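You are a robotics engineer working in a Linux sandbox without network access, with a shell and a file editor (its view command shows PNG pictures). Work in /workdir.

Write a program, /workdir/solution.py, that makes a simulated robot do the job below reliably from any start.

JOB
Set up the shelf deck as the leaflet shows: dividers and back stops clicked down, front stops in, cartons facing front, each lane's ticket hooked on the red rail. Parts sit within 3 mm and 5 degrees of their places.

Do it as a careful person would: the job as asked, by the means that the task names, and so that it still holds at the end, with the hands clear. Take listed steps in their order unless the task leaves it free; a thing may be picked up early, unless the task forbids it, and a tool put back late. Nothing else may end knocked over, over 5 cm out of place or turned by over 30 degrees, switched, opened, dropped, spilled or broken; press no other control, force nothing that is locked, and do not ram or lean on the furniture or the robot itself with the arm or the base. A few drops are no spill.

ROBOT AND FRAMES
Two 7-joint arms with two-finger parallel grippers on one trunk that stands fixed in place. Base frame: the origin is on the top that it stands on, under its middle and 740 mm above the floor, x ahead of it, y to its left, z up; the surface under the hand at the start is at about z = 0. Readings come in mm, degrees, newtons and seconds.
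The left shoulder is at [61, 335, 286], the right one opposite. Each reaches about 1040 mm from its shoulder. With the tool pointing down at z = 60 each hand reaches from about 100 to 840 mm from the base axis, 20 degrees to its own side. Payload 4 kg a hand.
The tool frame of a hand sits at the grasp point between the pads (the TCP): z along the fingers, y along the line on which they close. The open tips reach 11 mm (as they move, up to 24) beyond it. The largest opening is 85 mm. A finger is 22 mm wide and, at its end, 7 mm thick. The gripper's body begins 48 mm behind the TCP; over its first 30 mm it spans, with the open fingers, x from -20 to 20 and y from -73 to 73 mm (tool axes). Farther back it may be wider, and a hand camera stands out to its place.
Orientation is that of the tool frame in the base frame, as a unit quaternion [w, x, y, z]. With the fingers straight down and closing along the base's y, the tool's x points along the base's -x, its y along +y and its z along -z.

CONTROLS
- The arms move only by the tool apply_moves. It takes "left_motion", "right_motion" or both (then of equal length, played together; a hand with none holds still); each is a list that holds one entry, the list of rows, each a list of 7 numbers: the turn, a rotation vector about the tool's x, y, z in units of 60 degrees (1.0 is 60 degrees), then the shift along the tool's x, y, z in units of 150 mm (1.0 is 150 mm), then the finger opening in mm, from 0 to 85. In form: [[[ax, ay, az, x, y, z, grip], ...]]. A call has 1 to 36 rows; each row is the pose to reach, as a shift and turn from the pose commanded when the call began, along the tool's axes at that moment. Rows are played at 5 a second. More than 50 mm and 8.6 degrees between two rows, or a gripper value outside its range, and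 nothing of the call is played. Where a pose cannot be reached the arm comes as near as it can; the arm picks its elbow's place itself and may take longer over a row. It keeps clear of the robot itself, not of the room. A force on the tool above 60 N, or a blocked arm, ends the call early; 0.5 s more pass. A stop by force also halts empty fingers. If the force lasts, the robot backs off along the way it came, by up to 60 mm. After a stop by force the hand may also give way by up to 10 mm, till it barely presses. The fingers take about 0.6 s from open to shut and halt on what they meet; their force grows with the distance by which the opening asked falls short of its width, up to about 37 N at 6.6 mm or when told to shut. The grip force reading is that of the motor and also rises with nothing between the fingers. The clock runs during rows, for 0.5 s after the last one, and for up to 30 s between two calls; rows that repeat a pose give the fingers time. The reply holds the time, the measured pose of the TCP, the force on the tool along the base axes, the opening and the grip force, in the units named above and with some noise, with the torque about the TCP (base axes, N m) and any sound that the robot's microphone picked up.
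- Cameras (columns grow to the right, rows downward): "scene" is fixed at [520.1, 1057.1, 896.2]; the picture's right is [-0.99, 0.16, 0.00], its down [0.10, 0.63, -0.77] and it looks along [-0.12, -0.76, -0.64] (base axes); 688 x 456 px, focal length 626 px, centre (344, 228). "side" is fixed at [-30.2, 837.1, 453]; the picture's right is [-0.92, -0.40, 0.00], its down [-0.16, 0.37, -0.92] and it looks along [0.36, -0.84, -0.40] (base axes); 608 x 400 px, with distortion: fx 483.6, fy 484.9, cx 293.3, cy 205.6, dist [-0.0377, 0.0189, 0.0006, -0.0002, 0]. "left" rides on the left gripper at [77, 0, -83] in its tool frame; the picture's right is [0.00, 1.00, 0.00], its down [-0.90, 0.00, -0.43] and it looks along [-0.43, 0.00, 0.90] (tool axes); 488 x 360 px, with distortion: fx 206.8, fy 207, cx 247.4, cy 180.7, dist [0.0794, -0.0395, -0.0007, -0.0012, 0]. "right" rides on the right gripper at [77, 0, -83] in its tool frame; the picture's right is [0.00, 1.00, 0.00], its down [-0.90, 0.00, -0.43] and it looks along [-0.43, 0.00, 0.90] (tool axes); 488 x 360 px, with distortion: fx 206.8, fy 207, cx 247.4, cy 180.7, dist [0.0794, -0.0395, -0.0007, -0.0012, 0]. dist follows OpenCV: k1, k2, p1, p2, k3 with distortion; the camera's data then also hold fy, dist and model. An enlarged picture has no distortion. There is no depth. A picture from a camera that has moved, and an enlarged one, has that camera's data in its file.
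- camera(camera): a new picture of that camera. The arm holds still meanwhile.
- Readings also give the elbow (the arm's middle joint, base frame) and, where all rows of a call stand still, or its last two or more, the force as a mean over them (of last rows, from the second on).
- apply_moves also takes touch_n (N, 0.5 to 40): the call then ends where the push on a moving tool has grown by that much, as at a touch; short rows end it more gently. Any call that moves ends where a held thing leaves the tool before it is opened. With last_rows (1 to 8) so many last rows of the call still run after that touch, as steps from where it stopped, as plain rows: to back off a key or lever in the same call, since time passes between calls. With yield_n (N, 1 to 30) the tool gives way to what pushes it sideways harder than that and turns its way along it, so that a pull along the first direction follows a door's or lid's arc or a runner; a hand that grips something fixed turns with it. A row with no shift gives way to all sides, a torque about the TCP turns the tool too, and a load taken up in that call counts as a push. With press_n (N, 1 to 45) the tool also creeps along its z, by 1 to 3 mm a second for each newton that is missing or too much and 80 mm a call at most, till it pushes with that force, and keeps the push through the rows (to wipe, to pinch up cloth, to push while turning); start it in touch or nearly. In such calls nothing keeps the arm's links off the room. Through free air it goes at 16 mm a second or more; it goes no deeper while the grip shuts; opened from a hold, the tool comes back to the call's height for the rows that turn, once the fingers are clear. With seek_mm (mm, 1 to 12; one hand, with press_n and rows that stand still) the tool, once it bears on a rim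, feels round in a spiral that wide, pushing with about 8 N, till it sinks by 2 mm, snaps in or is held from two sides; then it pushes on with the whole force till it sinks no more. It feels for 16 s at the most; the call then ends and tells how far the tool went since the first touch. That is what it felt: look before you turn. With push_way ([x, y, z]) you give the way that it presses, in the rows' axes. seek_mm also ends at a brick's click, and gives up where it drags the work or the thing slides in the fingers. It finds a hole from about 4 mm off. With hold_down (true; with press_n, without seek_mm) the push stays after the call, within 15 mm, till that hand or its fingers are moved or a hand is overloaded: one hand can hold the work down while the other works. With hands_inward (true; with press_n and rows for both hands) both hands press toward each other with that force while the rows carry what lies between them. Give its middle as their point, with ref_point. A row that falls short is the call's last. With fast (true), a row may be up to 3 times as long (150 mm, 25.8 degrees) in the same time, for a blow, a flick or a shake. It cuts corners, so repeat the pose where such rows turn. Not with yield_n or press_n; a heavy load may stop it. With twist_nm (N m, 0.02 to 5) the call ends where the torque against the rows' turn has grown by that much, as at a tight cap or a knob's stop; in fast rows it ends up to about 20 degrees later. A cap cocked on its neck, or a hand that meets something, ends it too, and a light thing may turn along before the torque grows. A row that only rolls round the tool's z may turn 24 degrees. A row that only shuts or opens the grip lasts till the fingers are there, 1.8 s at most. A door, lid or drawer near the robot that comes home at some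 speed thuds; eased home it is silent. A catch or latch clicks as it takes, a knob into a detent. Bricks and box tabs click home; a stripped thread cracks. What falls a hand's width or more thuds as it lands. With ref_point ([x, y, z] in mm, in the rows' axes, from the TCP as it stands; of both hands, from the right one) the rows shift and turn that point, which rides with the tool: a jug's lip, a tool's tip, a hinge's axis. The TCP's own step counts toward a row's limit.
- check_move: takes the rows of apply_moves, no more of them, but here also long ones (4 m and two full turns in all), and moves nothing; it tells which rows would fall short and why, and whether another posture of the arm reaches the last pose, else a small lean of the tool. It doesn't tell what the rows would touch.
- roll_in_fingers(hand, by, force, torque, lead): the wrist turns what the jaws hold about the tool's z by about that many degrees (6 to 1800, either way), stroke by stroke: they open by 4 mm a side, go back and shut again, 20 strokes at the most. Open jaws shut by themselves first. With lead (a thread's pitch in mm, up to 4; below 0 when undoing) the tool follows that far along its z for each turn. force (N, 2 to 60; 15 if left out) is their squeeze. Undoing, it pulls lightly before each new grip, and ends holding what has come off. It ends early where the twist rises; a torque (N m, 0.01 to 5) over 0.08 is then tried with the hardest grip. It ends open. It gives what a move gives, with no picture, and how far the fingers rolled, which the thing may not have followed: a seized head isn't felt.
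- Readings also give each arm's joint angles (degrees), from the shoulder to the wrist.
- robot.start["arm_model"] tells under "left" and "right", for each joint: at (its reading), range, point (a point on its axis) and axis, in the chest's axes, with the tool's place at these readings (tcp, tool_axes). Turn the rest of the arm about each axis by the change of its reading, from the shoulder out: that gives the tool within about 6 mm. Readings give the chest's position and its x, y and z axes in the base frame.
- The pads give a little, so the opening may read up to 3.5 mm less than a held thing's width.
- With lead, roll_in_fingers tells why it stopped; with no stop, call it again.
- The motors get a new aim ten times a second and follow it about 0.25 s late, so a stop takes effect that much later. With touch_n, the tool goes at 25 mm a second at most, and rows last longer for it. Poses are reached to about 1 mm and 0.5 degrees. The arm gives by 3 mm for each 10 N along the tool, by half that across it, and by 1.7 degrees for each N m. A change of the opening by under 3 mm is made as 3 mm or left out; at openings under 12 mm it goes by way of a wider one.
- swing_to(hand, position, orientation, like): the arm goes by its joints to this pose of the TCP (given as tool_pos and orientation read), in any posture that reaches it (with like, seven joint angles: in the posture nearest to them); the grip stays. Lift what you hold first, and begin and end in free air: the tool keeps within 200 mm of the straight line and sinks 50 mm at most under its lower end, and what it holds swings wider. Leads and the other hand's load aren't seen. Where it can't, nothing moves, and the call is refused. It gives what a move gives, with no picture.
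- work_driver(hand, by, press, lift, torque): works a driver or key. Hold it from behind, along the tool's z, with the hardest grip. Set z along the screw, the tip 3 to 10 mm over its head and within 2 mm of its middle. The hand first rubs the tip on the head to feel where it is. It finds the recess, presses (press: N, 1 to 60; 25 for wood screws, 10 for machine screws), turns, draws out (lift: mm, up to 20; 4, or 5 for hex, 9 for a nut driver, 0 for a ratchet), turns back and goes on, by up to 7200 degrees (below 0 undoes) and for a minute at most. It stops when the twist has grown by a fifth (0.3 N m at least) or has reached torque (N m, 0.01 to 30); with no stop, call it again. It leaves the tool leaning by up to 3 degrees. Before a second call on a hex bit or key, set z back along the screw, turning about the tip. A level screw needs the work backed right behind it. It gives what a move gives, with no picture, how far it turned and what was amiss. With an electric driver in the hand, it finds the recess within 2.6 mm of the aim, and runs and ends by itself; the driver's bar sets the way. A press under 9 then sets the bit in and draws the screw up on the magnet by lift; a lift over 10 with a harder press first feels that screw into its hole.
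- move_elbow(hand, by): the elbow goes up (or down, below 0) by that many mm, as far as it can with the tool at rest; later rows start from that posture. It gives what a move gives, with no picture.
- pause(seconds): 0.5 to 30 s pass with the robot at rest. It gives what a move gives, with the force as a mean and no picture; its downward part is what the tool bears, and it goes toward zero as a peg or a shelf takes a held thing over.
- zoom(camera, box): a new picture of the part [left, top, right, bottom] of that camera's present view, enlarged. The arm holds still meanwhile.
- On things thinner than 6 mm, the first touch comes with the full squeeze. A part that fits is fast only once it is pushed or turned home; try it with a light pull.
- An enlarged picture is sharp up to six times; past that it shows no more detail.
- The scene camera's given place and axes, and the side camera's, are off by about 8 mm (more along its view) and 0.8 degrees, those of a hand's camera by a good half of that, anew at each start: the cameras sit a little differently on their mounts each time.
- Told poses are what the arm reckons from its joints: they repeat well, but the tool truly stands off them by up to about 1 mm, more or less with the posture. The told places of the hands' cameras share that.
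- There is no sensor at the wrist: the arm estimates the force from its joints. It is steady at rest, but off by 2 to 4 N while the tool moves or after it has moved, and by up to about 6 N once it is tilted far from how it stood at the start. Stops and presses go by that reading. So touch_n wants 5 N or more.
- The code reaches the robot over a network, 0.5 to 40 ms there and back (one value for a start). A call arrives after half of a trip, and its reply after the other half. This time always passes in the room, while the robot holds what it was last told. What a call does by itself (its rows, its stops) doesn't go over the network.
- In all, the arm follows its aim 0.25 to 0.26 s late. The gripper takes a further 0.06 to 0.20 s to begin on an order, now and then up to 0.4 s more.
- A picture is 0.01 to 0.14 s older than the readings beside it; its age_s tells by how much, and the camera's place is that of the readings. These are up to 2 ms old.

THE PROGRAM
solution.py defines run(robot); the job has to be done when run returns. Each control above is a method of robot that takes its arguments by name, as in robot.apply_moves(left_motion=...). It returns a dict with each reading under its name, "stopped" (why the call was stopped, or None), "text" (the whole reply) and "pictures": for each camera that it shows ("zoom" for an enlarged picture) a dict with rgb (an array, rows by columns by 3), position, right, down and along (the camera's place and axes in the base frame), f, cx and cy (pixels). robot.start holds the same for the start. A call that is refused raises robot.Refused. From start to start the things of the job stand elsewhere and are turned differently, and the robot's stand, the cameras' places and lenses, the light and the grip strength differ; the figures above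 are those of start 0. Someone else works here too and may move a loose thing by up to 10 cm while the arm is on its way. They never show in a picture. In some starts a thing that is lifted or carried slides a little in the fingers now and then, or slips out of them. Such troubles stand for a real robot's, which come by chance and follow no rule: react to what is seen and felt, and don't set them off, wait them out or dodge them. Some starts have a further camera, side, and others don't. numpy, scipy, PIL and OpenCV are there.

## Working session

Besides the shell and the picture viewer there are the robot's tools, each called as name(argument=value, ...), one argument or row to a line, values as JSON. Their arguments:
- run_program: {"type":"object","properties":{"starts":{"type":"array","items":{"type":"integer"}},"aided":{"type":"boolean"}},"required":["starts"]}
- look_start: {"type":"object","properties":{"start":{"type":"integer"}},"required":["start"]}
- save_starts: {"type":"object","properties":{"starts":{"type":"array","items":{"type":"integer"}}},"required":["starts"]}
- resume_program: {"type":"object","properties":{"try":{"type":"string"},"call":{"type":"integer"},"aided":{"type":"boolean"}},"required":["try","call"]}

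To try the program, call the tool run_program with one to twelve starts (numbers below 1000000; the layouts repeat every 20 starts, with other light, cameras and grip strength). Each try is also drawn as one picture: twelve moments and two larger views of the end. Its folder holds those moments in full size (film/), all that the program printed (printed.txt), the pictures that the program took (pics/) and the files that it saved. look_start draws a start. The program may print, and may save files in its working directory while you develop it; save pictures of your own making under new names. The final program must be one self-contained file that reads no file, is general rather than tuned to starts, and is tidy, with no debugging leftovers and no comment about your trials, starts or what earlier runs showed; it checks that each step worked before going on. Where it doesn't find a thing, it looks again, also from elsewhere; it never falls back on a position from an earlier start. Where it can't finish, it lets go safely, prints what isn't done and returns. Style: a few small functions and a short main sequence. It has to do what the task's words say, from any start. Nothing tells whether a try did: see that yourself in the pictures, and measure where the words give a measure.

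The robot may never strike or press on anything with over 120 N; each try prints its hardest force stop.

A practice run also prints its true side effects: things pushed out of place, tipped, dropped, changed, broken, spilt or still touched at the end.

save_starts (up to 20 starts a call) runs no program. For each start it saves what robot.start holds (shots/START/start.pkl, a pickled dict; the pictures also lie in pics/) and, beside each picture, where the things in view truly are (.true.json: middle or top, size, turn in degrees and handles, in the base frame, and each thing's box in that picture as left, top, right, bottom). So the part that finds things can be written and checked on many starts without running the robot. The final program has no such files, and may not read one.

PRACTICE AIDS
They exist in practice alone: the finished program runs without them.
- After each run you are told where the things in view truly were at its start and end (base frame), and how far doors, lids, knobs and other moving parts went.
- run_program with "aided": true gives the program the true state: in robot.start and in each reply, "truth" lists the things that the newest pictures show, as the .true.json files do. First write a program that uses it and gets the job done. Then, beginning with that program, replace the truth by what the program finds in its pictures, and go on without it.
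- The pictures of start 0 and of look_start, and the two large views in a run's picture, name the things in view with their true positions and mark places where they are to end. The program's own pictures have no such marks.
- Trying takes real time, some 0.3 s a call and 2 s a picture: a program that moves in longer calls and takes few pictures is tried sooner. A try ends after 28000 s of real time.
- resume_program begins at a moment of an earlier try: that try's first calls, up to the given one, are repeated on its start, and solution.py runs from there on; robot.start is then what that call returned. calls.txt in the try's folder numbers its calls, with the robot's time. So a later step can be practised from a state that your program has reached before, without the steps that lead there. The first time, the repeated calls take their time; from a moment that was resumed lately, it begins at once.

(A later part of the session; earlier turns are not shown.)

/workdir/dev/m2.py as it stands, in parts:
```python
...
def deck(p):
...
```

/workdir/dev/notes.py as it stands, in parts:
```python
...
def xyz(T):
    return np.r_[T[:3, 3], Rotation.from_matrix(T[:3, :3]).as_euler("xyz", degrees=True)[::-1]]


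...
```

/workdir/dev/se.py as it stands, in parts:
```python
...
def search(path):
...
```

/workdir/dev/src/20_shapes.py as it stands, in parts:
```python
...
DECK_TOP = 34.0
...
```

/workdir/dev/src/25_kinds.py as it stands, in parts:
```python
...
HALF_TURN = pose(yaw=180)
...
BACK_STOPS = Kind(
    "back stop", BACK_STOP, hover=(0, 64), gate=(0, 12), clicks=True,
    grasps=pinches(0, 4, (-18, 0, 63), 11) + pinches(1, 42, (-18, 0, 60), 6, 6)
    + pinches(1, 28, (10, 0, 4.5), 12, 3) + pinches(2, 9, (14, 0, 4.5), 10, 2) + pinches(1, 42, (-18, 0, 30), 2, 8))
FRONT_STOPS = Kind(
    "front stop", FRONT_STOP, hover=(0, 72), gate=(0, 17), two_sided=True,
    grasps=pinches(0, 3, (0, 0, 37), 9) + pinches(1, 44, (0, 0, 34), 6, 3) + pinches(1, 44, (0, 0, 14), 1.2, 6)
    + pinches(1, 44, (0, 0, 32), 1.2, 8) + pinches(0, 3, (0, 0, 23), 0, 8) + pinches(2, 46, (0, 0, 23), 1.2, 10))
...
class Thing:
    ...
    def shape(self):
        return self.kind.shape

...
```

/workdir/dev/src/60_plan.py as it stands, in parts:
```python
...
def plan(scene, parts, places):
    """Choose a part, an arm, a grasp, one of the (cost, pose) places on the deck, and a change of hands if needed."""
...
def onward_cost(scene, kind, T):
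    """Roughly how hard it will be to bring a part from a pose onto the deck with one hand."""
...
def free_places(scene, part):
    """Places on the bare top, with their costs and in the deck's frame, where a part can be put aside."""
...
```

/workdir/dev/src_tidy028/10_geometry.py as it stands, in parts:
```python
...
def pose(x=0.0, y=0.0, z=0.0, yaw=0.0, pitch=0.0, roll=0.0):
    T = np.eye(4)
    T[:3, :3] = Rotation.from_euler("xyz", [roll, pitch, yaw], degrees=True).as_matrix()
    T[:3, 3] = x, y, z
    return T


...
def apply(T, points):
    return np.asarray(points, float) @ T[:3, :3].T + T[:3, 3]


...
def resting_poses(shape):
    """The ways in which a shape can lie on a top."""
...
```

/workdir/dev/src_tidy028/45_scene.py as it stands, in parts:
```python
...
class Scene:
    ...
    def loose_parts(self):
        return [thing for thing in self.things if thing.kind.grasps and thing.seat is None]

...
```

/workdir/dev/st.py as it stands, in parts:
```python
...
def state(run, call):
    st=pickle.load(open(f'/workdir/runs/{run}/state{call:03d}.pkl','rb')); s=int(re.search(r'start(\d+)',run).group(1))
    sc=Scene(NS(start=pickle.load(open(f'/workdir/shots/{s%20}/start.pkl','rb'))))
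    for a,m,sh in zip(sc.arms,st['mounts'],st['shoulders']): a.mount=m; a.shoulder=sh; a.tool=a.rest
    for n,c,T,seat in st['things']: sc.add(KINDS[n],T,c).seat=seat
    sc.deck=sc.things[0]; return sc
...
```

```bash
cd /workdir; cat dev/src/25_kinds.py dev/src/60_plan.py dev/src/90_main.py
```

```text
class Grasp:
    """The tool's pose in a part's frame, the width between the pads and how poor a hold it is."""

    def __init__(self, T, width, cost=0.0):
        self.pose, self.width, self.cost = T, width, cost

    def opening(self, slack):
        return max(13, round(self.width + slack))


def pinches(axis, width, point, over, cost=0.0):
    """Grasps from all round that close along one of a part's axes, with the tips so far over a point."""
    y, u, v = np.roll(np.eye(3), -axis, axis=0)
    grasps = []
    for angle, flip in itertools.product(np.radians(range(0, 360, 10)), (1, -1)):
        z = np.cos(angle) * u + np.sin(angle) * v
        T = pose(*(point + (over - tip_reach(width)) * z))
        T[:3, :3] = np.c_[np.cross(flip * y, z), flip * y, z]
        grasps.append(Grasp(T, width, cost))
    return grasps


def printed(x, ys, zs, contrast, marked):
    """A face of a part as points, its normal, which points lie on a white label, and how plain that should be."""
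    y, z = (a.ravel() for a in np.meshgrid(np.linspace(*ys, 24), np.linspace(*zs, 24)))
    return np.c_[np.full(y.size, x), y, z], np.array([np.sign(x), 0, 0]), marked(y, z), contrast


@dataclasses.dataclass(eq=False, repr=False)
class Kind:
    name: str
    shape: Shape
    grasps: list = ()
    hover: tuple = ()           # how far behind and over its place it is lined up
    gate: tuple = ()            # the same for a point on its way down
    play: tuple = ()            # whether it can slide along x and y in its place
    clicks: bool = False
    soft: bool = False
    prints: list = ()           # faces that tell its front from its back
    flips: list = ()            # half turns after which its outline looks the same
    two_sided: bool = False


HALF_TURN = pose(yaw=180)
DECKS, LEAFLETS = Kind("deck", DECK), Kind("leaflet", LEAFLET)
SLOT_RACKS, HOOK_RACKS = Kind("rack of the front stops", SLOT_RACK), Kind("rack of the tickets", HOOK_RACK)
DIVIDERS = Kind(
    "divider", DIVIDER, hover=(0, 28), gate=(0, 12), clicks=True, two_sided=True,
    grasps=pinches(1, 3, (0, 0, 47), 12) + pinches(1, 3, (-25, 0, 47), 12, 4) + pinches(1, 3, (25, 0, 47), 12, 4)
    + pinches(2, 9, (-69, 0, 4.5), -2.7, 4) + pinches(2, 9, (69, 0, 4.5), -2.7, 4)
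    + pinches(2, 57, (-30, 0, 29.5), 1, 8) + pinches(2, 57, (30, 0, 29.5), 1, 8)
    + pinches(1, 3, (-58, 0, 38), 10, 10) + pinches(1, 3, (58, 0, 38), 10, 10))
BACK_STOPS = Kind(
    "back stop", BACK_STOP, hover=(0, 64), gate=(0, 12), clicks=True,
    grasps=pinches(0, 4, (-18, 0, 63), 11) + pinches(1, 42, (-18, 0, 60), 6, 6)
    + pinches(1, 28, (10, 0, 4.5), 12, 3) + pinches(2, 9, (14, 0, 4.5), 10, 2) + pinches(1, 42, (-18, 0, 30), 2, 8))
FRONT_STOPS = Kind(
    "front stop", FRONT_STOP, hover=(0, 72), gate=(0, 17), two_sided=True,
    grasps=pinches(0, 3, (0, 0, 37), 9) + pinches(1, 44, (0, 0, 34), 6, 3) + pinches(1, 44, (0, 0, 14), 1.2, 6)
    + pinches(1, 44, (0, 0, 32), 1.2, 8) + pinches(0, 3, (0, 0, 23), 0, 8) + pinches(2, 46, (0, 0, 23), 1.2, 10))
CARTONS = Kind(
    "carton", CARTON, hover=(-3, 106), gate=(1.4, 24), play=(True, True), soft=True,
    grasps=pinches(0, 34, (0, 0, 90), 8) + pinches(1, 56, (0, 0, 90), 8) + pinches(0, 34, (0, 0, 90), 2, 2)
    + pinches(1, 56, (0, 0, 90), 2, 2) + pinches(0, 34, (0, 0, 40), 8, 4) + pinches(1, 56, (0, 0, 40), 8, 4)
    + pinches(0, 34, (0, 0, 12), 6, 8) + pinches(1, 56, (0, 0, 12), 6, 8),
    prints=[printed(-17, (-24, 24), (16, 64), 0.5, lambda y, z: np.hypot(y, z - 44) < 12.5),
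            printed(17, (-24, 24), (6, 64), 0.5, lambda y, z: (abs(y) < 17) & (abs(z - 23) < 17))],
    flips=[pose(), HALF_TURN, pose(z=100, roll=180), pose(z=100, roll=180) @ HALF_TURN])
TICKETS = Kind(
    "ticket", TICKET, hover=(-8, 40), gate=(0.4, 16), play=(False, True),
    grasps=pinches(1, 48, (-9, 0, 33), 5) + pinches(0, 8.8, (0, 0, 31), 5, 2) + pinches(1, 48, (0, 0, 10), 1, 6)
    + pinches(1, 48, (0, 0, 28), 1, 8) + pinches(2, 38, (-1, 0, 19), 2, 10),
    prints=[printed(-4.5, (-20, 20), (16, 37), 1.2, lambda y, z: z < 27.8)], flips=[pose(), HALF_TURN])
RACKS = {FRONT_STOPS: SLOT_RACKS, TICKETS: HOOK_RACKS}
RIDING_HEIGHTS = {FRONT_STOPS: 5.0, TICKETS: 20.0}


def misfit(kind, T, place):
    """How far a part at a pose is off a place, as a share of what the job allows."""
    middle = pose(*kind.shape.middle)
    offsets = [offset(T @ middle, U @ middle) for U in [place] + kind.two_sided * [place @ HALF_TURN]]
    return min(max(distance / 3, angle / 5) for distance, angle in offsets)


@dataclasses.dataclass(eq=False)
class Thing:
    kind: Kind
    colour: str
    pose: np.ndarray
    seat: np.ndarray = None     # its place in the deck's frame, once it sits there
    origin: np.ndarray = None   # where it was last taken from
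    proof: np.ndarray = None    # how well each of its flips agrees with the print seen so far
    lost_at: np.ndarray = None  # where it went missing, until it is in a hand again
    retouches: int = 0          # how often it was taken up again to be set more exactly
    put_aside: bool = False

    @property
    def shape(self):
        return self.kind.shape

    @property
    def corners(self):
        return apply(self.pose, self.shape.corners)

    @property
    def middle(self):
        return apply(self.pose, self.shape.middle)

    @property
    def lies_flat(self):
        """Whether it stands so little over the top that only the very tips of the fingers can hold it."""
        return self.corners[:, 2].max() < 6
# ---------------------------------------------------------------- choosing a grasp

PICK_SLACK, PUT_SLACK = 10, 5
Plan = collections.namedtuple("Plan", "part arm grasp final_grasp goal")


def backed(tool):
    """Where the last, straight stretch to a grasp begins."""
    return tool @ pose(z=-25)


def cheapest(options, surcharge):
    """Of (cost, option) pairs, the pair that is cheapest with a surcharge which is dear to work out."""
    best = np.inf, None
    for cost, option in sorted(options, key=lambda pair: pair[0]):
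        if cost < best[0] and cost + (extra := surcharge(option)) < best[0]:
            best = cost + extra, option
    return best


def crowding(scene, part, grasp, T, slack):
    """How tight it is for the opened hand round a part at a pose and on its way there; endless where it would touch."""
    tool, hand = T @ grasp.pose, hand_shape(grasp.opening(slack))
    floor = min(apply(tool, shape.corners)[:, 2].min() for shape in (hand, hand_shape(round(grasp.width))))
    if floor < -0.6 or any(gap_between(hand, U, [(part.shape, T)], 1) < 1 for U in (tool, raised(backed(tool), 30))):
        return np.inf
    gap = 12.0
    for U in (tool, backed(tool), raised(tool, 40)):
        gap = gap_between(hand, U, scene.bodies(part) + scene.posts, gap)
    outside = max(0, np.abs(apply(inverse(scene.deck.pose) @ tool, hand_shape(85, False).corners)[:, 1]).max() - 440)
    return 8 * (1 - gap / 12) ** 2 + 5 * max(0, 3 - gap) + 2 * (floor < 3) + outside / 10 if gap > 0.3 else np.inf


def is_buried(scene, part):
    others = [(t.shape, t.pose) for t in scene.loose_parts() if t is not part]
    return any(gap_between(part.shape, raised(part.pose, by), others, 1) <= 0 for by in range(4, 60, 4))


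def within_reach(arm, grasps, T):
    """The grasps by which an arm can take a part at a pose, or bring it there, each with its cost."""
    costs = {}
    for grasp in grasps:
        tool = T @ grasp.pose
        lean = np.degrees(np.arccos(np.clip(-tool[2, 2], -1, 1)))
        if lean < 62:
            strain = (arm.strain(tool) + arm.strain(raised(tool, 110))) / 2
            costs[grasp] = grasp.cost / 2 + (lean / 25) ** 2 + strain + arm.risk(tool)
    return {grasp: cost for grasp, cost in costs.items() if cost < np.inf}


def meeting(scene, giver, grasp, next_grasp):
    """The cost and the part's pose for passing it from one hand to the other."""
    hands = [(hand_shape(g.opening(2 * PICK_SLACK)), g.pose) for g in (grasp, next_grasp)]
    gap = gap_between(*hands[0], hands[1:], 20)
    if gap < 8:
        return np.inf, None
    a, b = grasp.pose[:3, 2], next_grasp.pose[:3, 2]
    turn = Rotation.align_vectors([[0, giver.side, 0], [0, 0, -1]], [b - a, a + b + 0.01], [np.inf, 1])[0]
    level = np.eye(4)
    level[:3, :3] = turn.as_matrix()
    level[:3, 3] = -level[:3, :3] @ (grasp.pose[:3, 3] + next_grasp.pose[:3, 3]) / 2
    options = []
    for yaw, pitch, roll in itertools.product((-30, 0, 30), (-50, -25, 0, 25), (-15, 0, 15)):
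        T = pose(scene.deck.pose[0, 3] + 40, 0, 270, yaw, pitch, roll) @ level
        tools = (giver, T @ grasp.pose), (giver.other, T @ next_grasp.pose)
        strain = sum(arm.strain(U) + arm.risk(U) for arm, U in tools)
        options.append((strain + (yaw ** 2 + pitch ** 2 + roll ** 2) / 40 ** 2 + (20 - gap) / 3, T))
    return min(options, key=lambda option: option[0])


def plan(scene, parts, places):
    """Choose a part, an arm, a grasp, one of the (cost, pose) places on the deck, and a change of hands if needed."""
    grasps, goals = parts[0].kind.grasps, [(cost, scene.deck.pose @ place) for cost, place in places]
    holder = next((arm for arm in scene.arms if arm.load), None)
    if holder:
        picks = {(holder.load, holder): {holder.grasp: 0.0}} if holder.load in parts else {}
    else:
        picks = {(part, arm): within_reach(arm, grasps, part.pose) for part in parts for arm in scene.arms}
    puts = {(k, arm): within_reach(arm, [arm.grasp] if arm.load else grasps, goal)
            for k, (_, goal) in enumerate(goals) for arm in scene.arms}
    burden = {part: 15 * is_buried(scene, part) for part in parts}

    @functools.cache
    def at_pick(part, grasp):
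        return 0 if holder else burden[part] + crowding(scene, part, grasp, part.pose, PICK_SLACK)

    @functools.cache
    def at_put(part, grasp, k):
        return crowding(scene, part, grasp, goals[k][1], PUT_SLACK)

    def surcharge(p):
        cost = at_pick(p.part, p.grasp)
        if cost < np.inf:
            cost += at_put(p.part, p.final_grasp, p.goal)
        if cost < np.inf and p.final_grasp is not p.grasp:
            cost += meeting(scene, p.arm, p.grasp, p.final_grasp)[0]
        return cost

    total, best = cheapest([(cost + puts[k, arm][grasp] + goals[k][0], Plan(part, arm, grasp, grasp, k))
                            for (part, arm), costs in picks.items() for grasp, cost in costs.items()
                            for k in range(len(goals)) if grasp in puts[k, arm]], surcharge)
    if total > 22:
        passes = [(18 + cost + later + goals[k][0], Plan(part, arm, grasp, final, k))
                  for (part, arm), costs in picks.items() if part.put_aside or not part.lies_flat
                  for grasp, cost in costs.items()
                  for k in range(len(goals)) for final, later in puts[k, arm.other].items()
                  if grasp.pose[:3, 2] @ final.pose[:3, 2] < 0.2 and 18 + cost + later < min(total, 50)]
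        total, best = min((total, best), cheapest(passes, surcharge), key=lambda pair: pair[0])
    if not best:
        raise Blocked(f"there is no way to bring the {parts[0].kind.name} to its place")
    note("plan", best.part.kind.name, best.part.colour, best.part.pose, best.arm.name, "total", total, "w", best.grasp.width, "pick", best.part.pose @ best.grasp.pose @ DOWN, "put", goals[best.goal][1] @ best.final_grasp.pose @ DOWN, "HANDOVER" * (best.grasp is not best.final_grasp), "crowd", at_pick(best.part, best.grasp), at_put(best.part, best.final_grasp, best.goal))  #DEV
    return best._replace(goal=places[best.goal][1])


def onward_cost(scene, kind, T):
    """Roughly how hard it will be to bring a part from a pose onto the deck with one hand."""
    costs = [20.0]
    for arm, turn in itertools.product(scene.arms, [pose()] + kind.two_sided * [HALF_TURN]):
        picks = within_reach(arm, [grasp for grasp in kind.grasps if grasp.cost < 5], T)
        puts = within_reach(arm, picks, raised(scene.deck.pose @ turn, DECK_TOP))
        costs += [picks[grasp] + cost for grasp, cost in puts.items()]
    return min(costs)


def free_places(scene, part):
    """Places on the bare top, with their costs and in the deck's frame, where a part can be put aside."""
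    others = scene.bodies(part) + scene.posts
    radius = np.linalg.norm(part.shape.half[:2])

    def cost(T):
        point = apply(scene.deck.pose @ T, [[0, 0, 10]])
        room = min(shape.nearest(apply(inverse(U), point), radius + 90) for shape, U in others) - radius
        return (90 - room) / 6 + np.linalg.norm(point - part.middle) / 200 + 50 * (room < 10)

    spots = sorted(spread_over(np.arange(-120, 121, 30), np.arange(-360, 361, 30), [0]), key=cost)
    spots = [spots[0], next(T for T in spots if offset(T, spots[0])[0] > 100)]
    rests = [(0 if T[2, 2] > 0.99 else 6 + apply(T, part.shape.middle)[2] / 3, T) for T in resting_poses(part.shape)]
    places = [(cost(T) + extra, T @ pose(yaw=yaw) @ pose(*-apply(rest, part.shape.middle)[:2]) @ rest)
              for T in spots for extra, rest in sorted(rests, key=lambda pair: pair[0])[:3] for yaw in (0, 90, 180, 270)]
    return [(cost + onward_cost(scene, part.kind, scene.deck.pose @ T), T) for cost, T in places]


def slides(part, way, others):
    """Shifts along the top that lead a part to where it has most room in a direction, and that room."""
    shifts = [pose(*apply(pose(yaw=way), [length, 0, 0])) for length in range(0, 91, 15)]
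    gaps = (gap_between(part.shape, raised(shift @ part.pose, 2), others, 35) for shift in shifts[1:])
    gaps = [0.0, *itertools.takewhile(bool, gaps)]
    return shifts[:np.argmax(gaps) + 1], max(gaps)


def plan_drag(scene, part):
    """An arm, a pose of its shut fingers on a part, and a shift along the top that gives the part more room."""
    others, hand = scene.bodies(part) + scene.posts, hand_shape(0)
    line = part.middle + np.outer(np.arange(0, 60, 0.5), [0, 0, 1])
    top = line[np.flatnonzero(np.r_[True, part.shape.distance(apply(inverse(part.pose), line[1:])) < 0])[-1]]
    options = []
    for way in range(0, 360, 10):
        shifts, room = slides(part, way, others)
        for arm, lean, turn in itertools.product(scene.arms, (0, 25), range(0, 360, 45)) if room > 4 else ():
            T = pose(*top, yaw=way, pitch=lean) @ pose(z=tip_reach(0), yaw=turn) @ DOWN
            cost = arm.strain(T) + arm.strain(shifts[-1] @ T) + arm.risk(T) + lean / 10 + len(shifts) / 2 - room / 3
            options.append((cost, (arm, T, shifts)))

    def touches(option):
        return np.inf if any(gap_between(hand, shift @ option[1], others, 2) < 2 for shift in option[2]) else 0

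    best = cheapest(options, touches)[1]
    if not best:
        raise Blocked(f"there is no way to get at the {part.kind.name}")
    note("DRAG", part.kind.name, best[0].name, best[1] @ DOWN, best[2][-1][:2, 3])  #DEV
    return best[0], part, best[1], best[2][-1]
# ---------------------------------------------------------------- the job

ATTEMPTS = 20
Step = collections.namedtuple("Step", "kind colour place")


def steps(lanes):
    """The leaflet's steps in their order: a kind of part, its colour if that matters, and its place on the deck."""
    outer_first = [(lanes[k], LANES[k]) for k in (0, 2, 1)]
    return ([Step(DIVIDERS, None, pose(0, y, DECK_TOP)) for y in DIVIDER_LINES]
            + [Step(BACK_STOPS, None, pose(32, y, DECK_TOP)) for y in LANES]
            + [Step(FRONT_STOPS, None, pose(-62.1, y, DECK_TOP - 12)) for y in LANES]
            + [Step(CARTONS, colour, pose(x, y, DECK_TOP)) for x in (-6.7, -42.2) for colour, y in outer_first]
            + [Step(TICKETS, colour, pose(-84.5, y, DECK_TOP - 10)) for colour, y in outer_first])


def still_open(scene, job):
    return [step for step in job if not scene.is_filled(step.kind, step.place)]


def take(scene, parts, places):
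    """Get one of some parts into a hand that can bring it to one of some places. Returns that arm and place."""
    part, arm, grasp, final_grasp, goal = plan(scene, parts, places)
    if not arm.load:
        pick(scene, arm, part, grasp, scene.deck.pose @ goal @ grasp.pose if final_grasp is grasp else None)
    if final_grasp is grasp:
        return arm, goal
    hand_over(scene, arm, final_grasp)
    return arm.other, goal


def make_way(scene, parts):
    """Put aside what is in a hand, else a loose part that stands close to some parts; else shift one of these."""
    bodies = [(part.shape, part.pose) for part in parts]
    neighbours = [t for t in scene.loose_parts() if t.kind not in RACKS and t not in parts]
    gaps = {t: gap_between(t.shape, t.pose, bodies, 60) for t in neighbours}
    held = [arm.load for arm in scene.arms if arm.load]
    for part in held or sorted((t for t in gaps if gaps[t] < 60), key=gaps.get) + parts:
        with contextlib.suppress(Blocked):
            note("ASIDE", part.kind.name, part.pose)  #DEV
            return set_down(scene, *take(scene, [part], free_places(scene, part)))
    for part in [part for part in parts if not held and part.corners[:, 2].max() < 80]:
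        with contextlib.suppress(Blocked):
            return drag(scene, *plan_drag(scene, part))
    for arm in scene.arms:
        arm.mishaps.clear()
    if not held:
        raise Missing(parts[0])


def bring(scene, kind, colour, place):
    """One try at bringing a part to its place. One that has fallen onto the deck is taken first."""
    parts = [t for t in scene.loose_parts() if t.kind is kind and colour in (None, t.colour)]
    parts = [t for t in parts if DECK.distance(apply(inverse(scene.deck.pose), t.middle * [1, 1, 0.05])) < 0] or parts
    places = [(0, place)] + kind.two_sided * [(0, place @ HALF_TURN)] + kind.soft * [(6, raised(place, 14))]
    try:
        arm, goal = take(scene, parts, places)
    except Blocked:
        make_way(scene, parts)
        raise
    part = arm.load
    put(scene, arm, goal)
    part.seat = raised(goal, place[2, 3] - goal[2, 3])
    part.pose = scene.deck.pose @ part.seat
    withdraw(scene, arm)
    take_bearings(scene, part)
    check_seat(scene, part, close_views(scene, part))
    for arm in scene.arms:
        arm.mishaps.clear()


def carry_on(scene, job):
    """Find what is lost, or try the first open step, or else check the work. Tells whether all is done."""
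    try:
        if scene.lost:
            find_again(scene, scene.lost[0])
            scene.lost.pop(0)
        elif still_open(scene, job):
            keep(scene)  #DEV
            bring(scene, *still_open(scene, job)[0])
        else:
            keep(scene)  #DEV
            inspect(scene)
            return True
    except Stuck:
        untangle(scene)
        raise
    return False


def work_through(scene, job):
    """Do the steps in their order. Where something goes wrong, go on from there."""
    troubles, done = collections.Counter(), False
    while not done:
        try:
            done = carry_on(scene, job)
        except (Failed, scene.robot.Refused) as trouble:
            note("TROUBLE", trouble)  #DEV
            if isinstance(trouble, Missing):
                scene.lose(trouble.thing)
            troubles[len(still_open(scene, job))] += 5 if isinstance(trouble, Unseen) else 1
            if max(troubles.values()) >= ATTEMPTS:
                raise Failed(str(trouble)) from trouble


def clear_away(scene, arm):
    """Put down what a hand still holds, and take the hand away from the work."""
    with contextlib.suppress(Failed, scene.robot.Refused):
        if arm.load:
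            make_way(scene, [arm.load])
    with contextlib.suppress(Failed, scene.robot.Refused):
        if arm.load:
            arm.move(raised(arm.tool, -arm.load.corners[:, 2].min()), 5, touch_n=6)
            release(arm, PICK_SLACK)
        park(scene, arm)


def run(robot):
    robot = Counted(robot)  #DEV
    scene, job = Scene(robot), []
    try:
        job = steps(survey_until_done(scene))
        scene.lanes = [job[k].colour for k in (10, 12, 11)]  #DEV
        work_through(scene, job)
    except (Failed, robot.Refused) as trouble:
        note("FAILED", trouble)  #DEV
        left = [" ".join(filter(None, (step.colour, step.kind.name))) for step in still_open(scene, job)]
        print(f"Stopped, as {trouble}. Not done:", ", ".join(left) or ("the last check" if job else "the whole job"))
    for arm in sorted(scene.arms, key=lambda arm: not arm.load):
        clear_away(scene, arm)
```

```bash
cd /workdir; cat dev/src/70_handle.py dev/src/55_recover.py
```

```text
# ---------------------------------------------------------------- handling the parts

NUDGES = twists((8, 8, 0, 0, 0, 8), (2, 2))


def set_true(scene, view, frame, others):
    """Take the small error of its arm out of a view, by the deck. Tells whether the view shows enough of that."""
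    T, quality = fit(frame, scene.deck.pose, [view], (1, 1, 0.3, 0, 0, 0), 2.5, others)
    note("   anchor", view.arm.name, quality, Edges(frame, T, view, 1, others).count, T[:3, 3] - scene.deck.pose[:3, 3], view.arm.shift[:3, 3])  #DEV
    if quality > 0.5:
        view.shift = scene.deck.pose @ inverse(T) @ view.shift
        view.arm.correct(view.shift @ inverse(view.arm.shift))
    return quality > 0.5


def take_bearings(scene, part):
    """Look at the deck, to follow it where it has slid and to take out the arms' own small errors."""
    deck, (frame, others) = scene.deck, scene.frame(part)
    views = [view for view in close_views(scene, deck) if Edges(frame, deck.pose, view, 1, others).count > 40]
    if not views:
        note("   no bearings")  #DEV
        return
    shifts = twists((16, 16, 0, 0, 0, 5), (2, 1))
    T, quality = refit(frame, deck.pose, views, (3, 3, 0, 0, 0, 1), others, deck.pose, shifts)
    distance, angle = offset(T, deck.pose)
    note("   bearings", len(views), quality, untwist(inverse(deck.pose) @ T)[[0, 1, 5]])  #DEV
    shot("deck", views, [(frame, T)]) if quality < 0.55 or distance > 1 else None  #DEV
    if quality < 0.35:
        raise Missing(deck)
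    if distance > 1.2 or angle > 0.3:
        note("MOVED deck", quality, untwist(inverse(deck.pose) @ T)[[0, 1, 5]])  #DEV
        scene.move_deck(T)
    for view in views:
        set_true(scene, view, *scene.frame(part))


def watch(scene, arm, part, keep_clear):
    """Bring a free hand's camera to where it sees much of a part, clear of the poses that the other hand will take."""
    points, hindrances = apply(part.pose, part.shape.sharp), scene.bodies(part) + arm.other.bodies()

    def sight(T):
        camera = T @ arm.eye
        hidden = [s.hides(apply(inverse(U), points), apply(inverse(U), camera[:3, 3])) for s, U in hindrances]
        seen = ~np.any(hidden, axis=0)
        q = apply(inverse(camera), points[seen])
        uv = q[:, :2] / np.maximum(q[:, 2:], 1)
        uv = uv[(np.abs(uv) < 0.5).all(1)]
        if len(uv) < 3 or not hands_clear(keep_clear, T, 40):
            return 0
        return cv2.contourArea(cv2.convexHull(uv.astype(np.float32))) * len(uv) / len(points)

    spots = [arm.viewpoint(part.middle, -arm.side * azimuth, 62, distance)
             for azimuth in (80, 100, 120, 140) for distance in (340, 390)]
    options = [(sight(T) / (1 + 0.2 * arm.strain(T)), T) for T in spots if arm.strain(T) < 4]
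    present = sight(arm.tool)
    for merit, T in sorted(options, key=lambda option: -option[0])[:4]:
        if present >= 0.55 * merit or gap_between(hand_shape(85), T, scene.bodies(), 25) >= 25 and go(scene, arm, T):
            break


def close_views(scene, part):
    return [arm.look(part.corners, 20) for arm in scene.arms if arm.faces(part.middle)]


def measure_hold(scene, arm):
    """Find how a part really sits between the fingers."""
    part, views = arm.load, close_views(scene, arm.load)
    pivot = arm.tool @ pose(z=tip_reach(arm.grasp.width) - 10)
    slides = twists((12, 0, 12, 0, 30, 0), (2, 3)) + [0, 0, 6, 0, 0, 0]
    sigma = 3, 0.5, 3, 0.4, 5, 2.5 if arm.grasp.width > 20 else 0.3
    T, quality = refit(part.shape, part.pose, views, sigma, scene.bodies(part), pivot, slides)
    note("  hold", len(views), quality, untwist(inverse(pivot) @ T @ inverse(part.pose) @ pivot))  #DEV
    shot("hold " + part.kind.name, views, [(part.shape, T)])  #DEV
    if quality > 0.3:
        part.pose = T
    if part.kind.prints:
        face_front(scene, part, views)
    arm.grasp = Grasp(inverse(part.pose) @ arm.tool, arm.grasp.width)


def grip(arm, part, grasp):
    """Close on a part, gently if it is soft, and tell whether it is held. The pads pull it into line with them."""
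    arm.fingers(grasp.width - 2.5 if part.kind.soft else 0)
    if not arm.holds():
        arm.play([arm.tool] * 2)
    note("  grip", arm.gap, arm.squeeze, arm.force)  #DEV
    if not arm.holds() or abs(arm.gap - grasp.width) > 3.5:
        arm.fingers(min(85, max(arm.gap, grasp.width) + PICK_SLACK))
        return False
    error = untwist(inverse(part.pose @ grasp.pose) @ arm.tool) * [1, 0, 1, 0, 1, 0]
    arm.load, arm.grasp, part.lost_at = part, Grasp(grasp.pose @ twist(error), grasp.width), None
    return True


def release(arm, slack):
    opening, arm.load = arm.grasp.opening(slack), None
    arm.fingers(opening)


def reach_for(arm, tool):
    """Feel the way down to a pose at a part, and tell whether nothing was in the way."""
    arm.play([raised(backed(tool), (arm.tool - backed(tool))[2, 3])] * 2)
    arm.play(arm.line(arm.tool, backed(tool), 10) + arm.line(backed(tool), tool, 5), touch_n=12)
    note("  at", untwist(inverse(tool) @ arm.tool), arm.force)  #DEV
    return offset(arm.tool, tool)[0] < 3


def pick(scene, arm, part, grasp, onward=None):
    """Look at a part once more from above and take it, if the arm can then get on to a further pose.

    At a part that lies flat, the tips go right down onto the top."""
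    arm.grip = 85
    tool = part.pose @ grasp.pose
    travel(scene, arm, scene.overhead([(hand_shape(grasp.opening(PICK_SLACK)), backed(tool))], backed(tool)))
    way = [raised(arm.tool, 30)] + arm.line(arm.tool, backed(tool)) + [tool]
    make_room(scene, arm, way)
    if onward is not None and not arm.risk(onward):
        A, B = (raised(T, 200 - min(tool[2, 3], onward[2, 3])) for T in (tool, onward))
        make_room(scene, arm, way + [A] + arm.line(A, B) + [onward], 0)
    view, sigma = arm.look(part.corners, 25), (3, 3, 0.3, 0.2, 0.2, 3)
    T, quality = refit(part.shape, part.pose, [view], sigma, scene.bodies(part), pose(*part.middle), NUDGES)
    note("  seen", quality, T[:3, 3] - part.pose[:3, 3], offset(T, part.pose)[1])  #DEV
    shot("pick " + part.kind.name, [view], [(part.shape, T)])  #DEV
    if quality > 0.35:
        part.pose = part.origin = T
        arm.grip, sink = grasp.opening(PICK_SLACK), 1.2 * part.lies_flat
        if reach_for(arm, raised(T, -sink) @ grasp.pose) and grip(arm, part, grasp):
            return arm.play(arm.line(arm.tool, raised(arm.tool, 24), 8))
        arm.move(backed(arm.tool), 10)
        withdraw(scene, arm)
    arm.mishaps.append(tool)
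    raise Missing(part)


def change_hands(giver, grasp):
    """Close the other hand on a held part, which may pull it out of this one, and let go if the other has it."""
    part, giver.load = giver.load, None
    if grip(giver.other, part, grasp):
        release(giver, 2 * PICK_SLACK)
    elif giver.holds():
        giver.load = part


def hand_over(scene, giver, grasp):
    """Pass the part in one hand to the other, which takes it by another grasp."""
    taker, part, held = giver.other, giver.load, giver.grasp.pose
    back = pose(z=-next((by for by in (70, 100) if hands_clear([grasp.pose @ pose(z=-by)], held, 36)), 130))
    cost, T = meeting(scene, giver, giver.grasp, grasp)
    if cost == np.inf:
        raise Failed(f"the hands cannot meet to pass the {part.kind.name}")
    park(scene, taker)
    travel(scene, giver, T @ held)
    taker.grip = 85
    if go(scene, taker, part.pose @ grasp.pose @ back):
        measure_hold(scene, giver)
        taker.grip, tool = grasp.opening(2 * PICK_SLACK), part.pose @ grasp.pose
        taker.play(taker.line(taker.tool, tool @ back) + [tool @ back])
        taker.move(tool, 5, touch_n=12)
        note("  taker at", untwist(inverse(tool) @ taker.tool))  #DEV
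        if offset(taker.tool, tool)[0] < 3:
            change_hands(giver, grasp)
    idle = giver if taker.load else taker
    idle.move(idle.tool @ back, 20)
    idle.grip = 85
    park(scene, idle)
    if giver.load:
        taker.mishaps.append(T @ grasp.pose)
        raise Failed(f"the hands cannot meet to pass the {part.kind.name}")
    if not taker.load:
        raise Missing(part)


def height_over(arm, goal):
    return arm.load.pose[2, 3] - goal[2, 3]


def push_home(arm, goal):
    """Feel for the hole if the held part has landed on its rim, click the part down, and tell whether it is home."""
    kind = arm.load.kind
    note("  touch", height_over(arm, goal), (arm.load.pose[:3, 3] - goal[:3, 3])[:2], arm.force)  #DEV
    clicked = False
    if height_over(arm, goal) > 3.5 and not kind.soft:
        clicked = arm.press(12, seek_mm=3)
        note("  SOUGHT", height_over(arm, goal), (arm.load.pose[:3, 3] - goal[:3, 3])[:2], arm.force)  #DEV
        arm.press(2)
    if height_over(arm, goal) > 3.5:
        return False
    if kind.clicks:
        for force in (22, 34, 45):
            clicked = clicked or arm.press(force)
        note("  pressed", clicked, height_over(arm, goal), arm.force)  #DEV
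        arm.press(2)
    return clicked or not kind.clicks


def take_up_play(scene, arm, goal):
    """Ease a part off its seat and centre it. The fingers spring wide as they open, so they must clear other parts."""
    part, wide = arm.load, hand_shape(arm.grasp.opening(22))
    neighbours = [(t.shape, t.pose) for t in scene.things if t.kind.play and t is not part]
    clear = (by for by in range(1, 7) if gap_between(wide, raised(goal, by) @ arm.grasp.pose, neighbours, 1) >= 1)
    lift = max(next(clear, 7), height_over(arm, goal) + 1)
    for _ in range(3):
        x, y, z = (inverse(goal) @ part.pose)[:3, 3] * [*part.kind.play, 1]
        note("  centre", lift, x, y, z)  #DEV
        if np.hypot(x, y) > 0.5 or z < lift - 1.5:
            arm.move(goal @ pose(-x, -y, lift - z) @ inverse(goal) @ arm.tool, 4)


def put(scene, arm, place):
    """Line the held part up over its place on the deck, seat it and let go."""
    part, kind = arm.load, arm.load.kind

    def way():
        return [scene.deck.pose @ pose(x, 0, z) @ place @ arm.grasp.pose for x, z in (kind.hover, kind.gate, (0, -1.5))]

    travel(scene, arm, way()[0])
    watch(scene, arm.other, part, way() + [raised(arm.tool, 80)])
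    take_bearings(scene, part)
    measure_hold(scene, arm)
    goal, (hover, gate, home) = scene.deck.pose @ place, way()
    if offset(arm.tool, hover)[1] > 40 or crowding(scene, part, arm.grasp, goal, PUT_SLACK) == np.inf:
        raise Failed(f"the {kind.name} sits awkwardly in the hand")
    make_room(scene, arm, [raised(hover, 80), hover, gate, home])
    arm.play(arm.line(arm.tool, hover) + arm.line(hover, gate, 5) + arm.line(gate, home, 4), touch_n=7)
    if not push_home(arm, goal):
        arm.mishaps.append(home)
        raise Failed(f"the {kind.name} does not go in")
    if kind.play:
        take_up_play(scene, arm, goal)
    release(arm, PUT_SLACK)


def set_down(scene, arm, place):
    """Stand the held part on the bare top."""
    part, goal = arm.load, scene.deck.pose @ place
    travel(scene, arm, raised(goal, 40) @ arm.grasp.pose)
    watch(scene, arm.other, part, [raised(arm.tool, by) for by in (-40, 0, 80)])
    measure_hold(scene, arm)
    arm.move(raised(goal, 15) @ arm.grasp.pose, 15)
    arm.move(raised(goal, -1.5) @ arm.grasp.pose, 4, touch_n=6)
    release(arm, PICK_SLACK)
    withdraw(scene, arm)
    part.put_aside = True
    scene.lose(part)


def drag(scene, arm, part, start, shift):
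    """Slide a low part along the top with the shut finger tips pressed on it."""
    arm.grip = 0
    travel(scene, arm, raised(start, 30))
    make_room(scene, arm, [start, shift @ start])
    arm.move(raised(start, -8), 4, touch_n=6)
    arm.move(shift @ arm.tool, 4, press_n=7, push_way=(-arm.tool[2, :3]).tolist())
    withdraw(scene, arm)
    part.pose = shift @ part.pose
    scene.lose(part)


def can_retouch(scene, part):
    with contextlib.suppress(Blocked):
        return part.kind.play and part.retouches < 2 and plan(scene, [part], [(0, part.seat)])
    return False


def check_seat(scene, part, views):
    """Measure a part that should sit on the deck. One that is off its place, or nearly so, counts as loose again."""
    seat, middle = scene.deck.pose @ part.seat, pose(*part.shape.middle)
    part.pose, quality = refit(part.shape, seat, views, (2, 2, 1, 1, 1, 2), scene.bodies(part), seat @ middle, NUDGES)
    error = misfit(part.kind, part.pose, seat)
    note("  sits", quality, untwist(inverse(seat @ middle) @ part.pose @ middle), *offset(seat @ middle, part.pose @ middle))  #DEV
    shot("sits " + part.kind.name + str(part.colour) + str(int(part.seat[0, 3])), views, [(part.shape, part.pose)])  #DEV
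    if quality < 0.35 or error > 0.85 and (quality < 0.6 or not part.kind.play):
        raise Missing(part)
    if error > 1 or error > 0.72 and can_retouch(scene, part):
        part.seat, part.retouches = None, part.retouches + 1
        raise Failed(f"a {part.kind.name} is off its place")


def inspect(scene):
    """Look at the finished deck from several sides, and check the parts that can slide."""
    views = look_about(scene, scene.deck.pose[:3, 3] + [-50, 0, 80], 130)[1]
    views = [view for view in views if set_true(scene, view, *scene.frame())]
    if len(views) < 2:
        raise Missing(scene.deck)
    for part in [thing for thing in scene.things if thing.kind.play]:
        note("  inspect", part.kind.name, part.colour)  #DEV
        check_seat(scene, part, views)
# ---------------------------------------------------------------- finding things again

FREELY = (3, 3, 3, 5, 5, 5)


def check_parts(scene, views):
    """Count as lost the parts that some views should show clearly, and don't."""
    for part in [t for t in scene.things if t.kind.grasps and (t.seat is None or t.kind.prints)]:
        points, others = apply(part.pose, part.shape.points), scene.bodies(part)
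        clear = [view for view in views if view.shows(points, others).mean() > 0.6][:4]
        if len(clear) > 1 and part not in [arm.load for arm in scene.arms]:
            quality = fit(part.shape, part.pose, clear, (2, 2, 0.5, 1, 1, 2), 3, others, pose(*part.middle))[1]
            note("   check", part.kind.name, part.middle, quality, len(clear))  #DEV
            if quality < 0.3:
                scene.lose(part)


def follow_rack(scene, part, views):
    """If the rack that a part rode on is no longer where it was, find it, and with it all its riders."""
    for rack in [t for t in scene.things if t.kind is RACKS.get(part.kind)]:
        riders = [t for t in scene.things + [part] if gap_between(t.shape, t.pose, [(rack.shape, rack.pose)], 3) < 3]
        others, close = scene.bodies(*riders), best_views(rack.shape, rack.pose, views, 3)
        if part in riders and fit(rack.shape, rack.pose, close, ON_TOP, 3, others)[1] < 0.35:
            for T in spot(rack.kind, rack.colour, 1, views, surroundings(rack.middle, 130), UPRIGHT, others):
                shift = min((T, T @ HALF_TURN), key=lambda U: offset(U, rack.pose)[1]) @ inverse(rack.pose)
                note("MOVED rack", shift)  #DEV
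                for thing in riders:
                    thing.pose = shift @ thing.pose


def judge(part, T, wholes, zooms, known):
    """Fit a part from a guess at its pose. Returns how well the views bear that out, and the pose."""
    shape, views = part.shape, best_views(part.shape, T, zooms + wholes, 5)
    T, quality = fit(shape, T, views, FREELY, 3, known, T @ pose(*shape.middle))
    inside = apply(T, shape.probes[0])
    sunk = np.minimum(inside[:, 2], clearance(inside, known)) < -1
    supports = [(other, U) for other, U in known if other is not LEAFLET]
    if sunk.mean() > 0.35 or gap_between(shape, T, supports, apply(T, shape.corners)[:, 2].min()) > 6:
        return 0.0, T
    merit = quality * np.mean([edge_scores(shape, T[None], view, 1.5)[0] for view in views])
    if part.colour not in (None, "grey"):
        merit *= min(1.0, 0.2 + 2 * np.mean([view.lookup(view.likeness(part.colour), inside) for view in wholes]))
    return merit, T


def likely_poses(scene, part, guesses, point, radius, wholes, zooms):
    """Poses at different places that a lost part may have, with their merits; the best come first."""
    shape, known = part.shape, scene.bodies()
    wholes, zooms = ([view.without(known) for view in views] for views in (wholes, zooms))
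    views, area = (wholes, surroundings(point, 2 * radius)) if part.colour else (zooms, surroundings(point, radius))
    rests = resting_poses(shape) + [pose(z=z) for kind, z in RIDING_HEIGHTS.items() if kind is part.kind]
    guesses = guesses + spot(part.kind, part.colour, 3, views, area, rests, scene.bodies())
    guesses += sharpen(shape, tumbled_guesses(shape, zooms, known, point, radius, max(1.2, radius / 65)), zooms, 6)
    found = []
    for merit, T in sorted((judge(part, T, wholes, zooms, known) for T in guesses), key=lambda pair: -pair[0]):
        if all(np.linalg.norm(apply(T, shape.middle) - apply(U, shape.middle)) > 25 for _, U in found):
            found.append((merit, T))
    turned = [judge(part, found[0][1] @ turn, wholes, zooms, known) for turn in lookalikes(shape)]
    scores = [merit * (1 + np.tanh(print_match(part, T, zooms, known) / 2) / 2) for merit, T in turned]
    note("   likely", [merit for merit, _ in found], "turned", [merit for merit, _ in turned], scores)  #DEV
    return [turned[np.argmax(scores)]] + found[1:]


def settled(shape, T):
    """A measured pose, made true to the top or the deck if the shape lies flat on it."""
    for rest, level in itertools.product(resting_poses(shape), (0, DECK_TOP)):
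        U = pose(yaw=heading(T @ inverse(rest)), z=level) @ rest
        U[:2, 3] += (apply(T, shape.middle) - apply(U, shape.middle))[:2]
        if np.linalg.norm(apply(T, shape.corners) - apply(U, shape.corners), axis=1).max() < 2.2:
            return U
    return T


def sightings(scene, part, point):
    """Poses that a lost part may have near a point, seen from afar and then from close by, with their merits."""
    wholes, zooms = look_about(scene, point, 120)
    stash(scene, part, [v for pair in zip(wholes, zooms) for v in pair])  #DEV
    if len(wholes) > 1:
        follow_rack(scene, part, wholes)
        check_parts(scene, zooms)
        for merit, T in likely_poses(scene, part, [part.pose, part.origin], point, 130, wholes, zooms)[:3]:
            middle, radius = apply(T, part.shape.middle), np.linalg.norm(part.shape.half) + 20
            wholes, zooms = look_about(scene, middle, radius, 30) if merit > 0.1 else ([], [])
            if len(wholes) > 1:
                stash(scene, dataclasses.replace(part, pose=T), [v for pair in zip(wholes, zooms) for v in pair])  #DEV
                yield likely_poses(scene, part, [T], middle, radius, wholes, zooms)[0]


def search_points(scene, point):
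    """A point, and then places all round it."""
    ring = [apply(pose(*point[:2], 20, azimuth), [190, 0, 0]) for azimuth in range(0, 360, 60)]
    return [np.r_[point[:2], 20]] + sorted(ring, key=lambda place: abs(place[0] - scene.deck.pose[0, 3]))


def find_part_again(scene, part):
    """Search round the place where a part was lost. If the last sighting led nowhere, the next must be clearer."""
    if part.lost_at is None:
        part.lost_at, enough = part.middle, 0.33
    else:
        enough = 0.5
    points = search_points(scene, part.lost_at)
    if np.linalg.norm((part.middle - part.lost_at)[:2]) > 40:
        points.insert(0, np.r_[part.middle[:2], 20])
    best, T = 0.2, None
    for merit, U in (seen for point in points for seen in sightings(scene, part, point)):
        note("  sighting", merit, U)  #DEV
        if merit > best:
            best, T = merit, settled(part.shape, U)
        if best > enough:
            break
    if T is None:
        raise Unseen(f"a {part.kind.name} is not in sight")
    note("FOUND AGAIN", part.kind.name, T, best)  #DEV
    if part.seat is not None and misfit(part.kind, T, scene.deck.pose @ part.seat) > 0.85:
        part.seat = None
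    part.pose, part.proof = T, np.eye(len(part.kind.flips) or 1)[0]
    scene.things.append(part)


def find_again(scene, thing):
    """Find a thing that was moved or has fallen."""
    for arm in scene.arms:
        if not arm.load and arm.grip < 85:
            withdraw(scene, arm)
    if thing is not scene.deck:
        return find_part_again(scene, thing)
    for point in search_points(scene, thing.middle):
        if (T := spot_deck(look_about(scene, point, 150)[0], point, 130)) is not None:
            return scene.move_deck(T)
    raise Unseen("the deck is not in sight")
```

```bash
cd /workdir/dev; cat st.py; echo ------; cat t53.py; echo ------; cat t52.py; echo -----; cat drops.py; echo ----; cat until_cartons.py; cat build.sh
```

```text
"""offline scenes from saved states"""
import sys, re; sys.path.insert(0,'/workdir/dev')
from t13 import *
def state(run, call):
    st=pickle.load(open(f'/workdir/runs/{run}/state{call:03d}.pkl','rb')); s=int(re.search(r'start(\d+)',run).group(1))
    sc=Scene(NS(start=pickle.load(open(f'/workdir/shots/{s%20}/start.pkl','rb'))))
    for a,m,sh in zip(sc.arms,st['mounts'],st['shoulders']): a.mount=m; a.shoulder=sh; a.tool=a.rest
    for n,c,T,seat in st['things']: sc.add(KINDS[n],T,c).seat=seat
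    sc.deck=sc.things[0]; return sc
def why(sc,part,grasp,T,slack):
    tool,hand=T@grasp.pose,hand_shape(grasp.opening(slack))
    return sorted((round(min(gap_between(hand,raised(tool,r),[(t.shape,t.pose)],30) for r in (0,30)),1),t.kind.name) for t in sc.things if t is not part)[:2]
------
from st import *
sc=state('028_start64',1656)
part=[t for t in sc.loose_parts() if t.kind is CARTONS][0]
arm,p,T,shift=plan_drag(sc,part); print(arm.name,xyz(T@DOWN).round(),shift[:2,3])
part.pose=shift@part.pose
place=pose(-42.2,0,34)
for k in range(3):
  try: plan(sc,[part],[(0,place),(6,raised(place,14))]); break
  except Blocked as e:
    print(e)
    try: plan(sc,[part],free_places(sc,part)); break
    except Blocked as e:
        arm,p,T,shift=plan_drag(sc,part); print(arm.name,xyz(T@DOWN).round(),shift[:2,3]); part.pose=shift@part.pose
------
from se import *
for name in sys.argv[1:]:
    sc,t,views=search(case(name)); t0=time.time()
    res=likely_poses(sc,t,[t.pose],np.r_[t.middle[:2],20],130,views[0::2],views[1::2])
    print(name,t.kind.name,[(round(m,2),xyz(T).round().tolist()) for m,T in res[:3]],round(time.time()-t0))
-----
# practice only: lets parts fall on purpose, to try out the recovery
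_RNG = None
_DROP = {"armed": False, "p": 0.3, "seen": set()}
_pick, _play = pick, Arm.play


def pick(scene, arm, part, grasp, onward=None):
    global _RNG
    _pick(scene, arm, part, grasp, onward)
    _RNG = _RNG or np.random.default_rng(int(abs(scene.deck.pose[0, 3]) * 1e4))
    _DROP["armed"] = part not in _DROP["seen"] and _RNG.random() < _DROP["p"]
    _DROP["seen"].add(part)


def _dropping(self, poses, **options):
    if self.load and _DROP["armed"] and len(poses) > 4:
        _DROP["armed"] = False
        k = int(_RNG.integers(2, 7) if _RNG.random() < 0.6 else _RNG.integers(2, max(3, 0.8 * len(poses))))
        rows = poses[:k + 2][:35]
        motion = self.motion(rows)
        self.grip = max(13, self.grasp.width + 6)
        for row in motion[self.name + "_motion"][0][k - 1:]:
            row[6] = float(self.grip)
        self.read(self.robot.apply_moves(**motion))
        fallen, self.load = self.load, None
        note("DROPPED", fallen.kind.name, fallen.pose)
        raise Missing(fallen)
    return _play(self, poses, **options)


Arm.play = _dropping
----
# practice only: ends a try once the front stops are in
_steps = steps
def steps(lanes):
    job = _steps(lanes)
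    return job
_still_open = still_open
def still_open(scene, job):
    left = _still_open(scene, job)
    if left and left[0].kind is CARTONS and len(left) == 9 and not scene.lost and not getattr(scene, "ended", False):
        scene.ended = True
        raise SystemExit
    return left
_run2 = run
def run(robot):
    try:
        _run2(robot)
    except SystemExit:
        pass
#!/bin/sh
# build.sh [final] [extra.py ...]: concatenates the program's parts into solution.py; "final" drops the lines marked #DEV
cd /workdir
python3 - "$@" <<'PY'
import glob, sys
args = sys.argv[1:]
final = args[:1] == ["final"]
files = sorted(glob.glob("dev/src/*.py")) + ([] if final else ["dev/notes.py"]) + args[final:]
text = "\n\n\n".join(open(f).read().strip("\n") for f in files) + "\n"
if final:
    text = "".join(line for line in text.splitlines(True) if "#DEV" not in line)
compile(text, "solution.py", "exec")
open("solution.py", "w").write(text)
print(len(text.splitlines()), "lines")
PY
```

```bash
cd /workdir/dev; ls ../runs/028_start62 | head -40; cat > t54.py <<'E'
from st import *
import glob
run=sys.argv[1]
for f in sorted(glob.glob(f'/workdir/runs/{run}/state*.pkl'),key=lambda f:int(re.search(r'state(\d+)',f).group(1))):
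    sc=state(run,int(re.search(r'state(\d+)',f).group(1)))
    if sum(t.kind is BACK_STOPS and t.seat is not None for t in sc.things)==3: break
print(f, xyz(sc.deck.pose).round())
part=[t for t in sc.loose_parts() if t.kind is FRONT_STOPS][0]
rests=resting_poses(part.shape)
flat=[T for T in rests if apply(T,part.shape.corners)[:,2].max()<6]
print(len(rests),len(flat))
fp=free_places(sc,part)
spot=(sc.deck.pose@fp[0][1])[:3,3]; print(spot)
place=pose(-62.1,0,DECK_TOP-12)
for yaw in range(0,360,45):
    part.pose=pose(*spot[:2],0,yaw)@flat[0]
    part.put_aside=False
    up=part.pose[:3,2].round(1)
    try:
        p=plan(sc,[part],[(0,place),(0,place@HALF_TURN)]); print(yaw,up,'ok',p.grasp.cost,p.grasp.width, 'onward',onward_cost(sc,FRONT_STOPS,part.pose))
    except Blocked as e: print(yaw,up,e,'onward',onward_cost(sc,FRONT_STOPS,part.pose))
E
python3 t54.py 028_start62 2>&1 | cut -c1-260
```

```text
calls.txt
film
film.png
log.txt
pics
printed.txt
s078_pickdivider.jpg
s1008_sitsfrontstopNone-62.jpg
s1023_pickfrontstop.jpg
s1145_holdfrontstop.jpg
s145_pickdivider.jpg
s157_holddivider.jpg
s168_sitsdividergrey0.jpg
s173_pickdivider.jpg
s190_holddivider.jpg
s202_sitsdividergrey0.jpg
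s207_pickdivider.jpg
s224_holddivider.jpg
s236_sitsdividergrey0.jpg
s240_pickdivider.jpg
s256_holddivider.jpg
s272_deck.jpg
s274_holddivider.jpg
s285_sitsdividergrey0.jpg
s290_pickbackstop.jpg
s357_pickbackstop.jpg
s437_pickbackstop.jpg
s489_pickbackstop.jpg
s499_holdbackstop.jpg
s526_holdbackstop.jpg
s538_sitsbackstopblack32.jpg
s547_pickbackstop.jpg
s557_holdbackstop.jpg
s584_holdbackstop.jpg
s596_sitsbackstopblack32.jpg
s600_pickbackstop.jpg
s615_holdbackstop.jpg
s644_holdbackstop.jpg
s655_sitsbackstopblack32.jpg
s665_pickfrontstop.jpg
/workdir/runs/028_start62/state655.pkl [353.  70.   0.   0.   0.   0.]
2 2
[269.87 310.32   1.09]
0 [1. 0. 0.] there is no way to bring the front stop to its place onward 10.975521833451698
45 [0.7 0.7 0. ] there is no way to bring the front stop to its place onward 10.901754339832152
90 [0. 1. 0.] there is no way to bring the front stop to its place onward 10.901754339832152
135 [-0.7  0.7  0. ] there is no way to bring the front stop to its place onward 20.0
180 [-1.  0.  0.] there is no way to bring the front stop to its place onward 20.0
225 [-0.7 -0.7  0. ] there is no way to bring the front stop to its place onward 12.500364572965669
270 [-0. -1.  0.] there is no way to bring the front stop to its place onward 10.901754339832152
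315 [ 0.7 -0.7  0. ] there is no way to bring the front stop to its place onward 10.903506831804421
```

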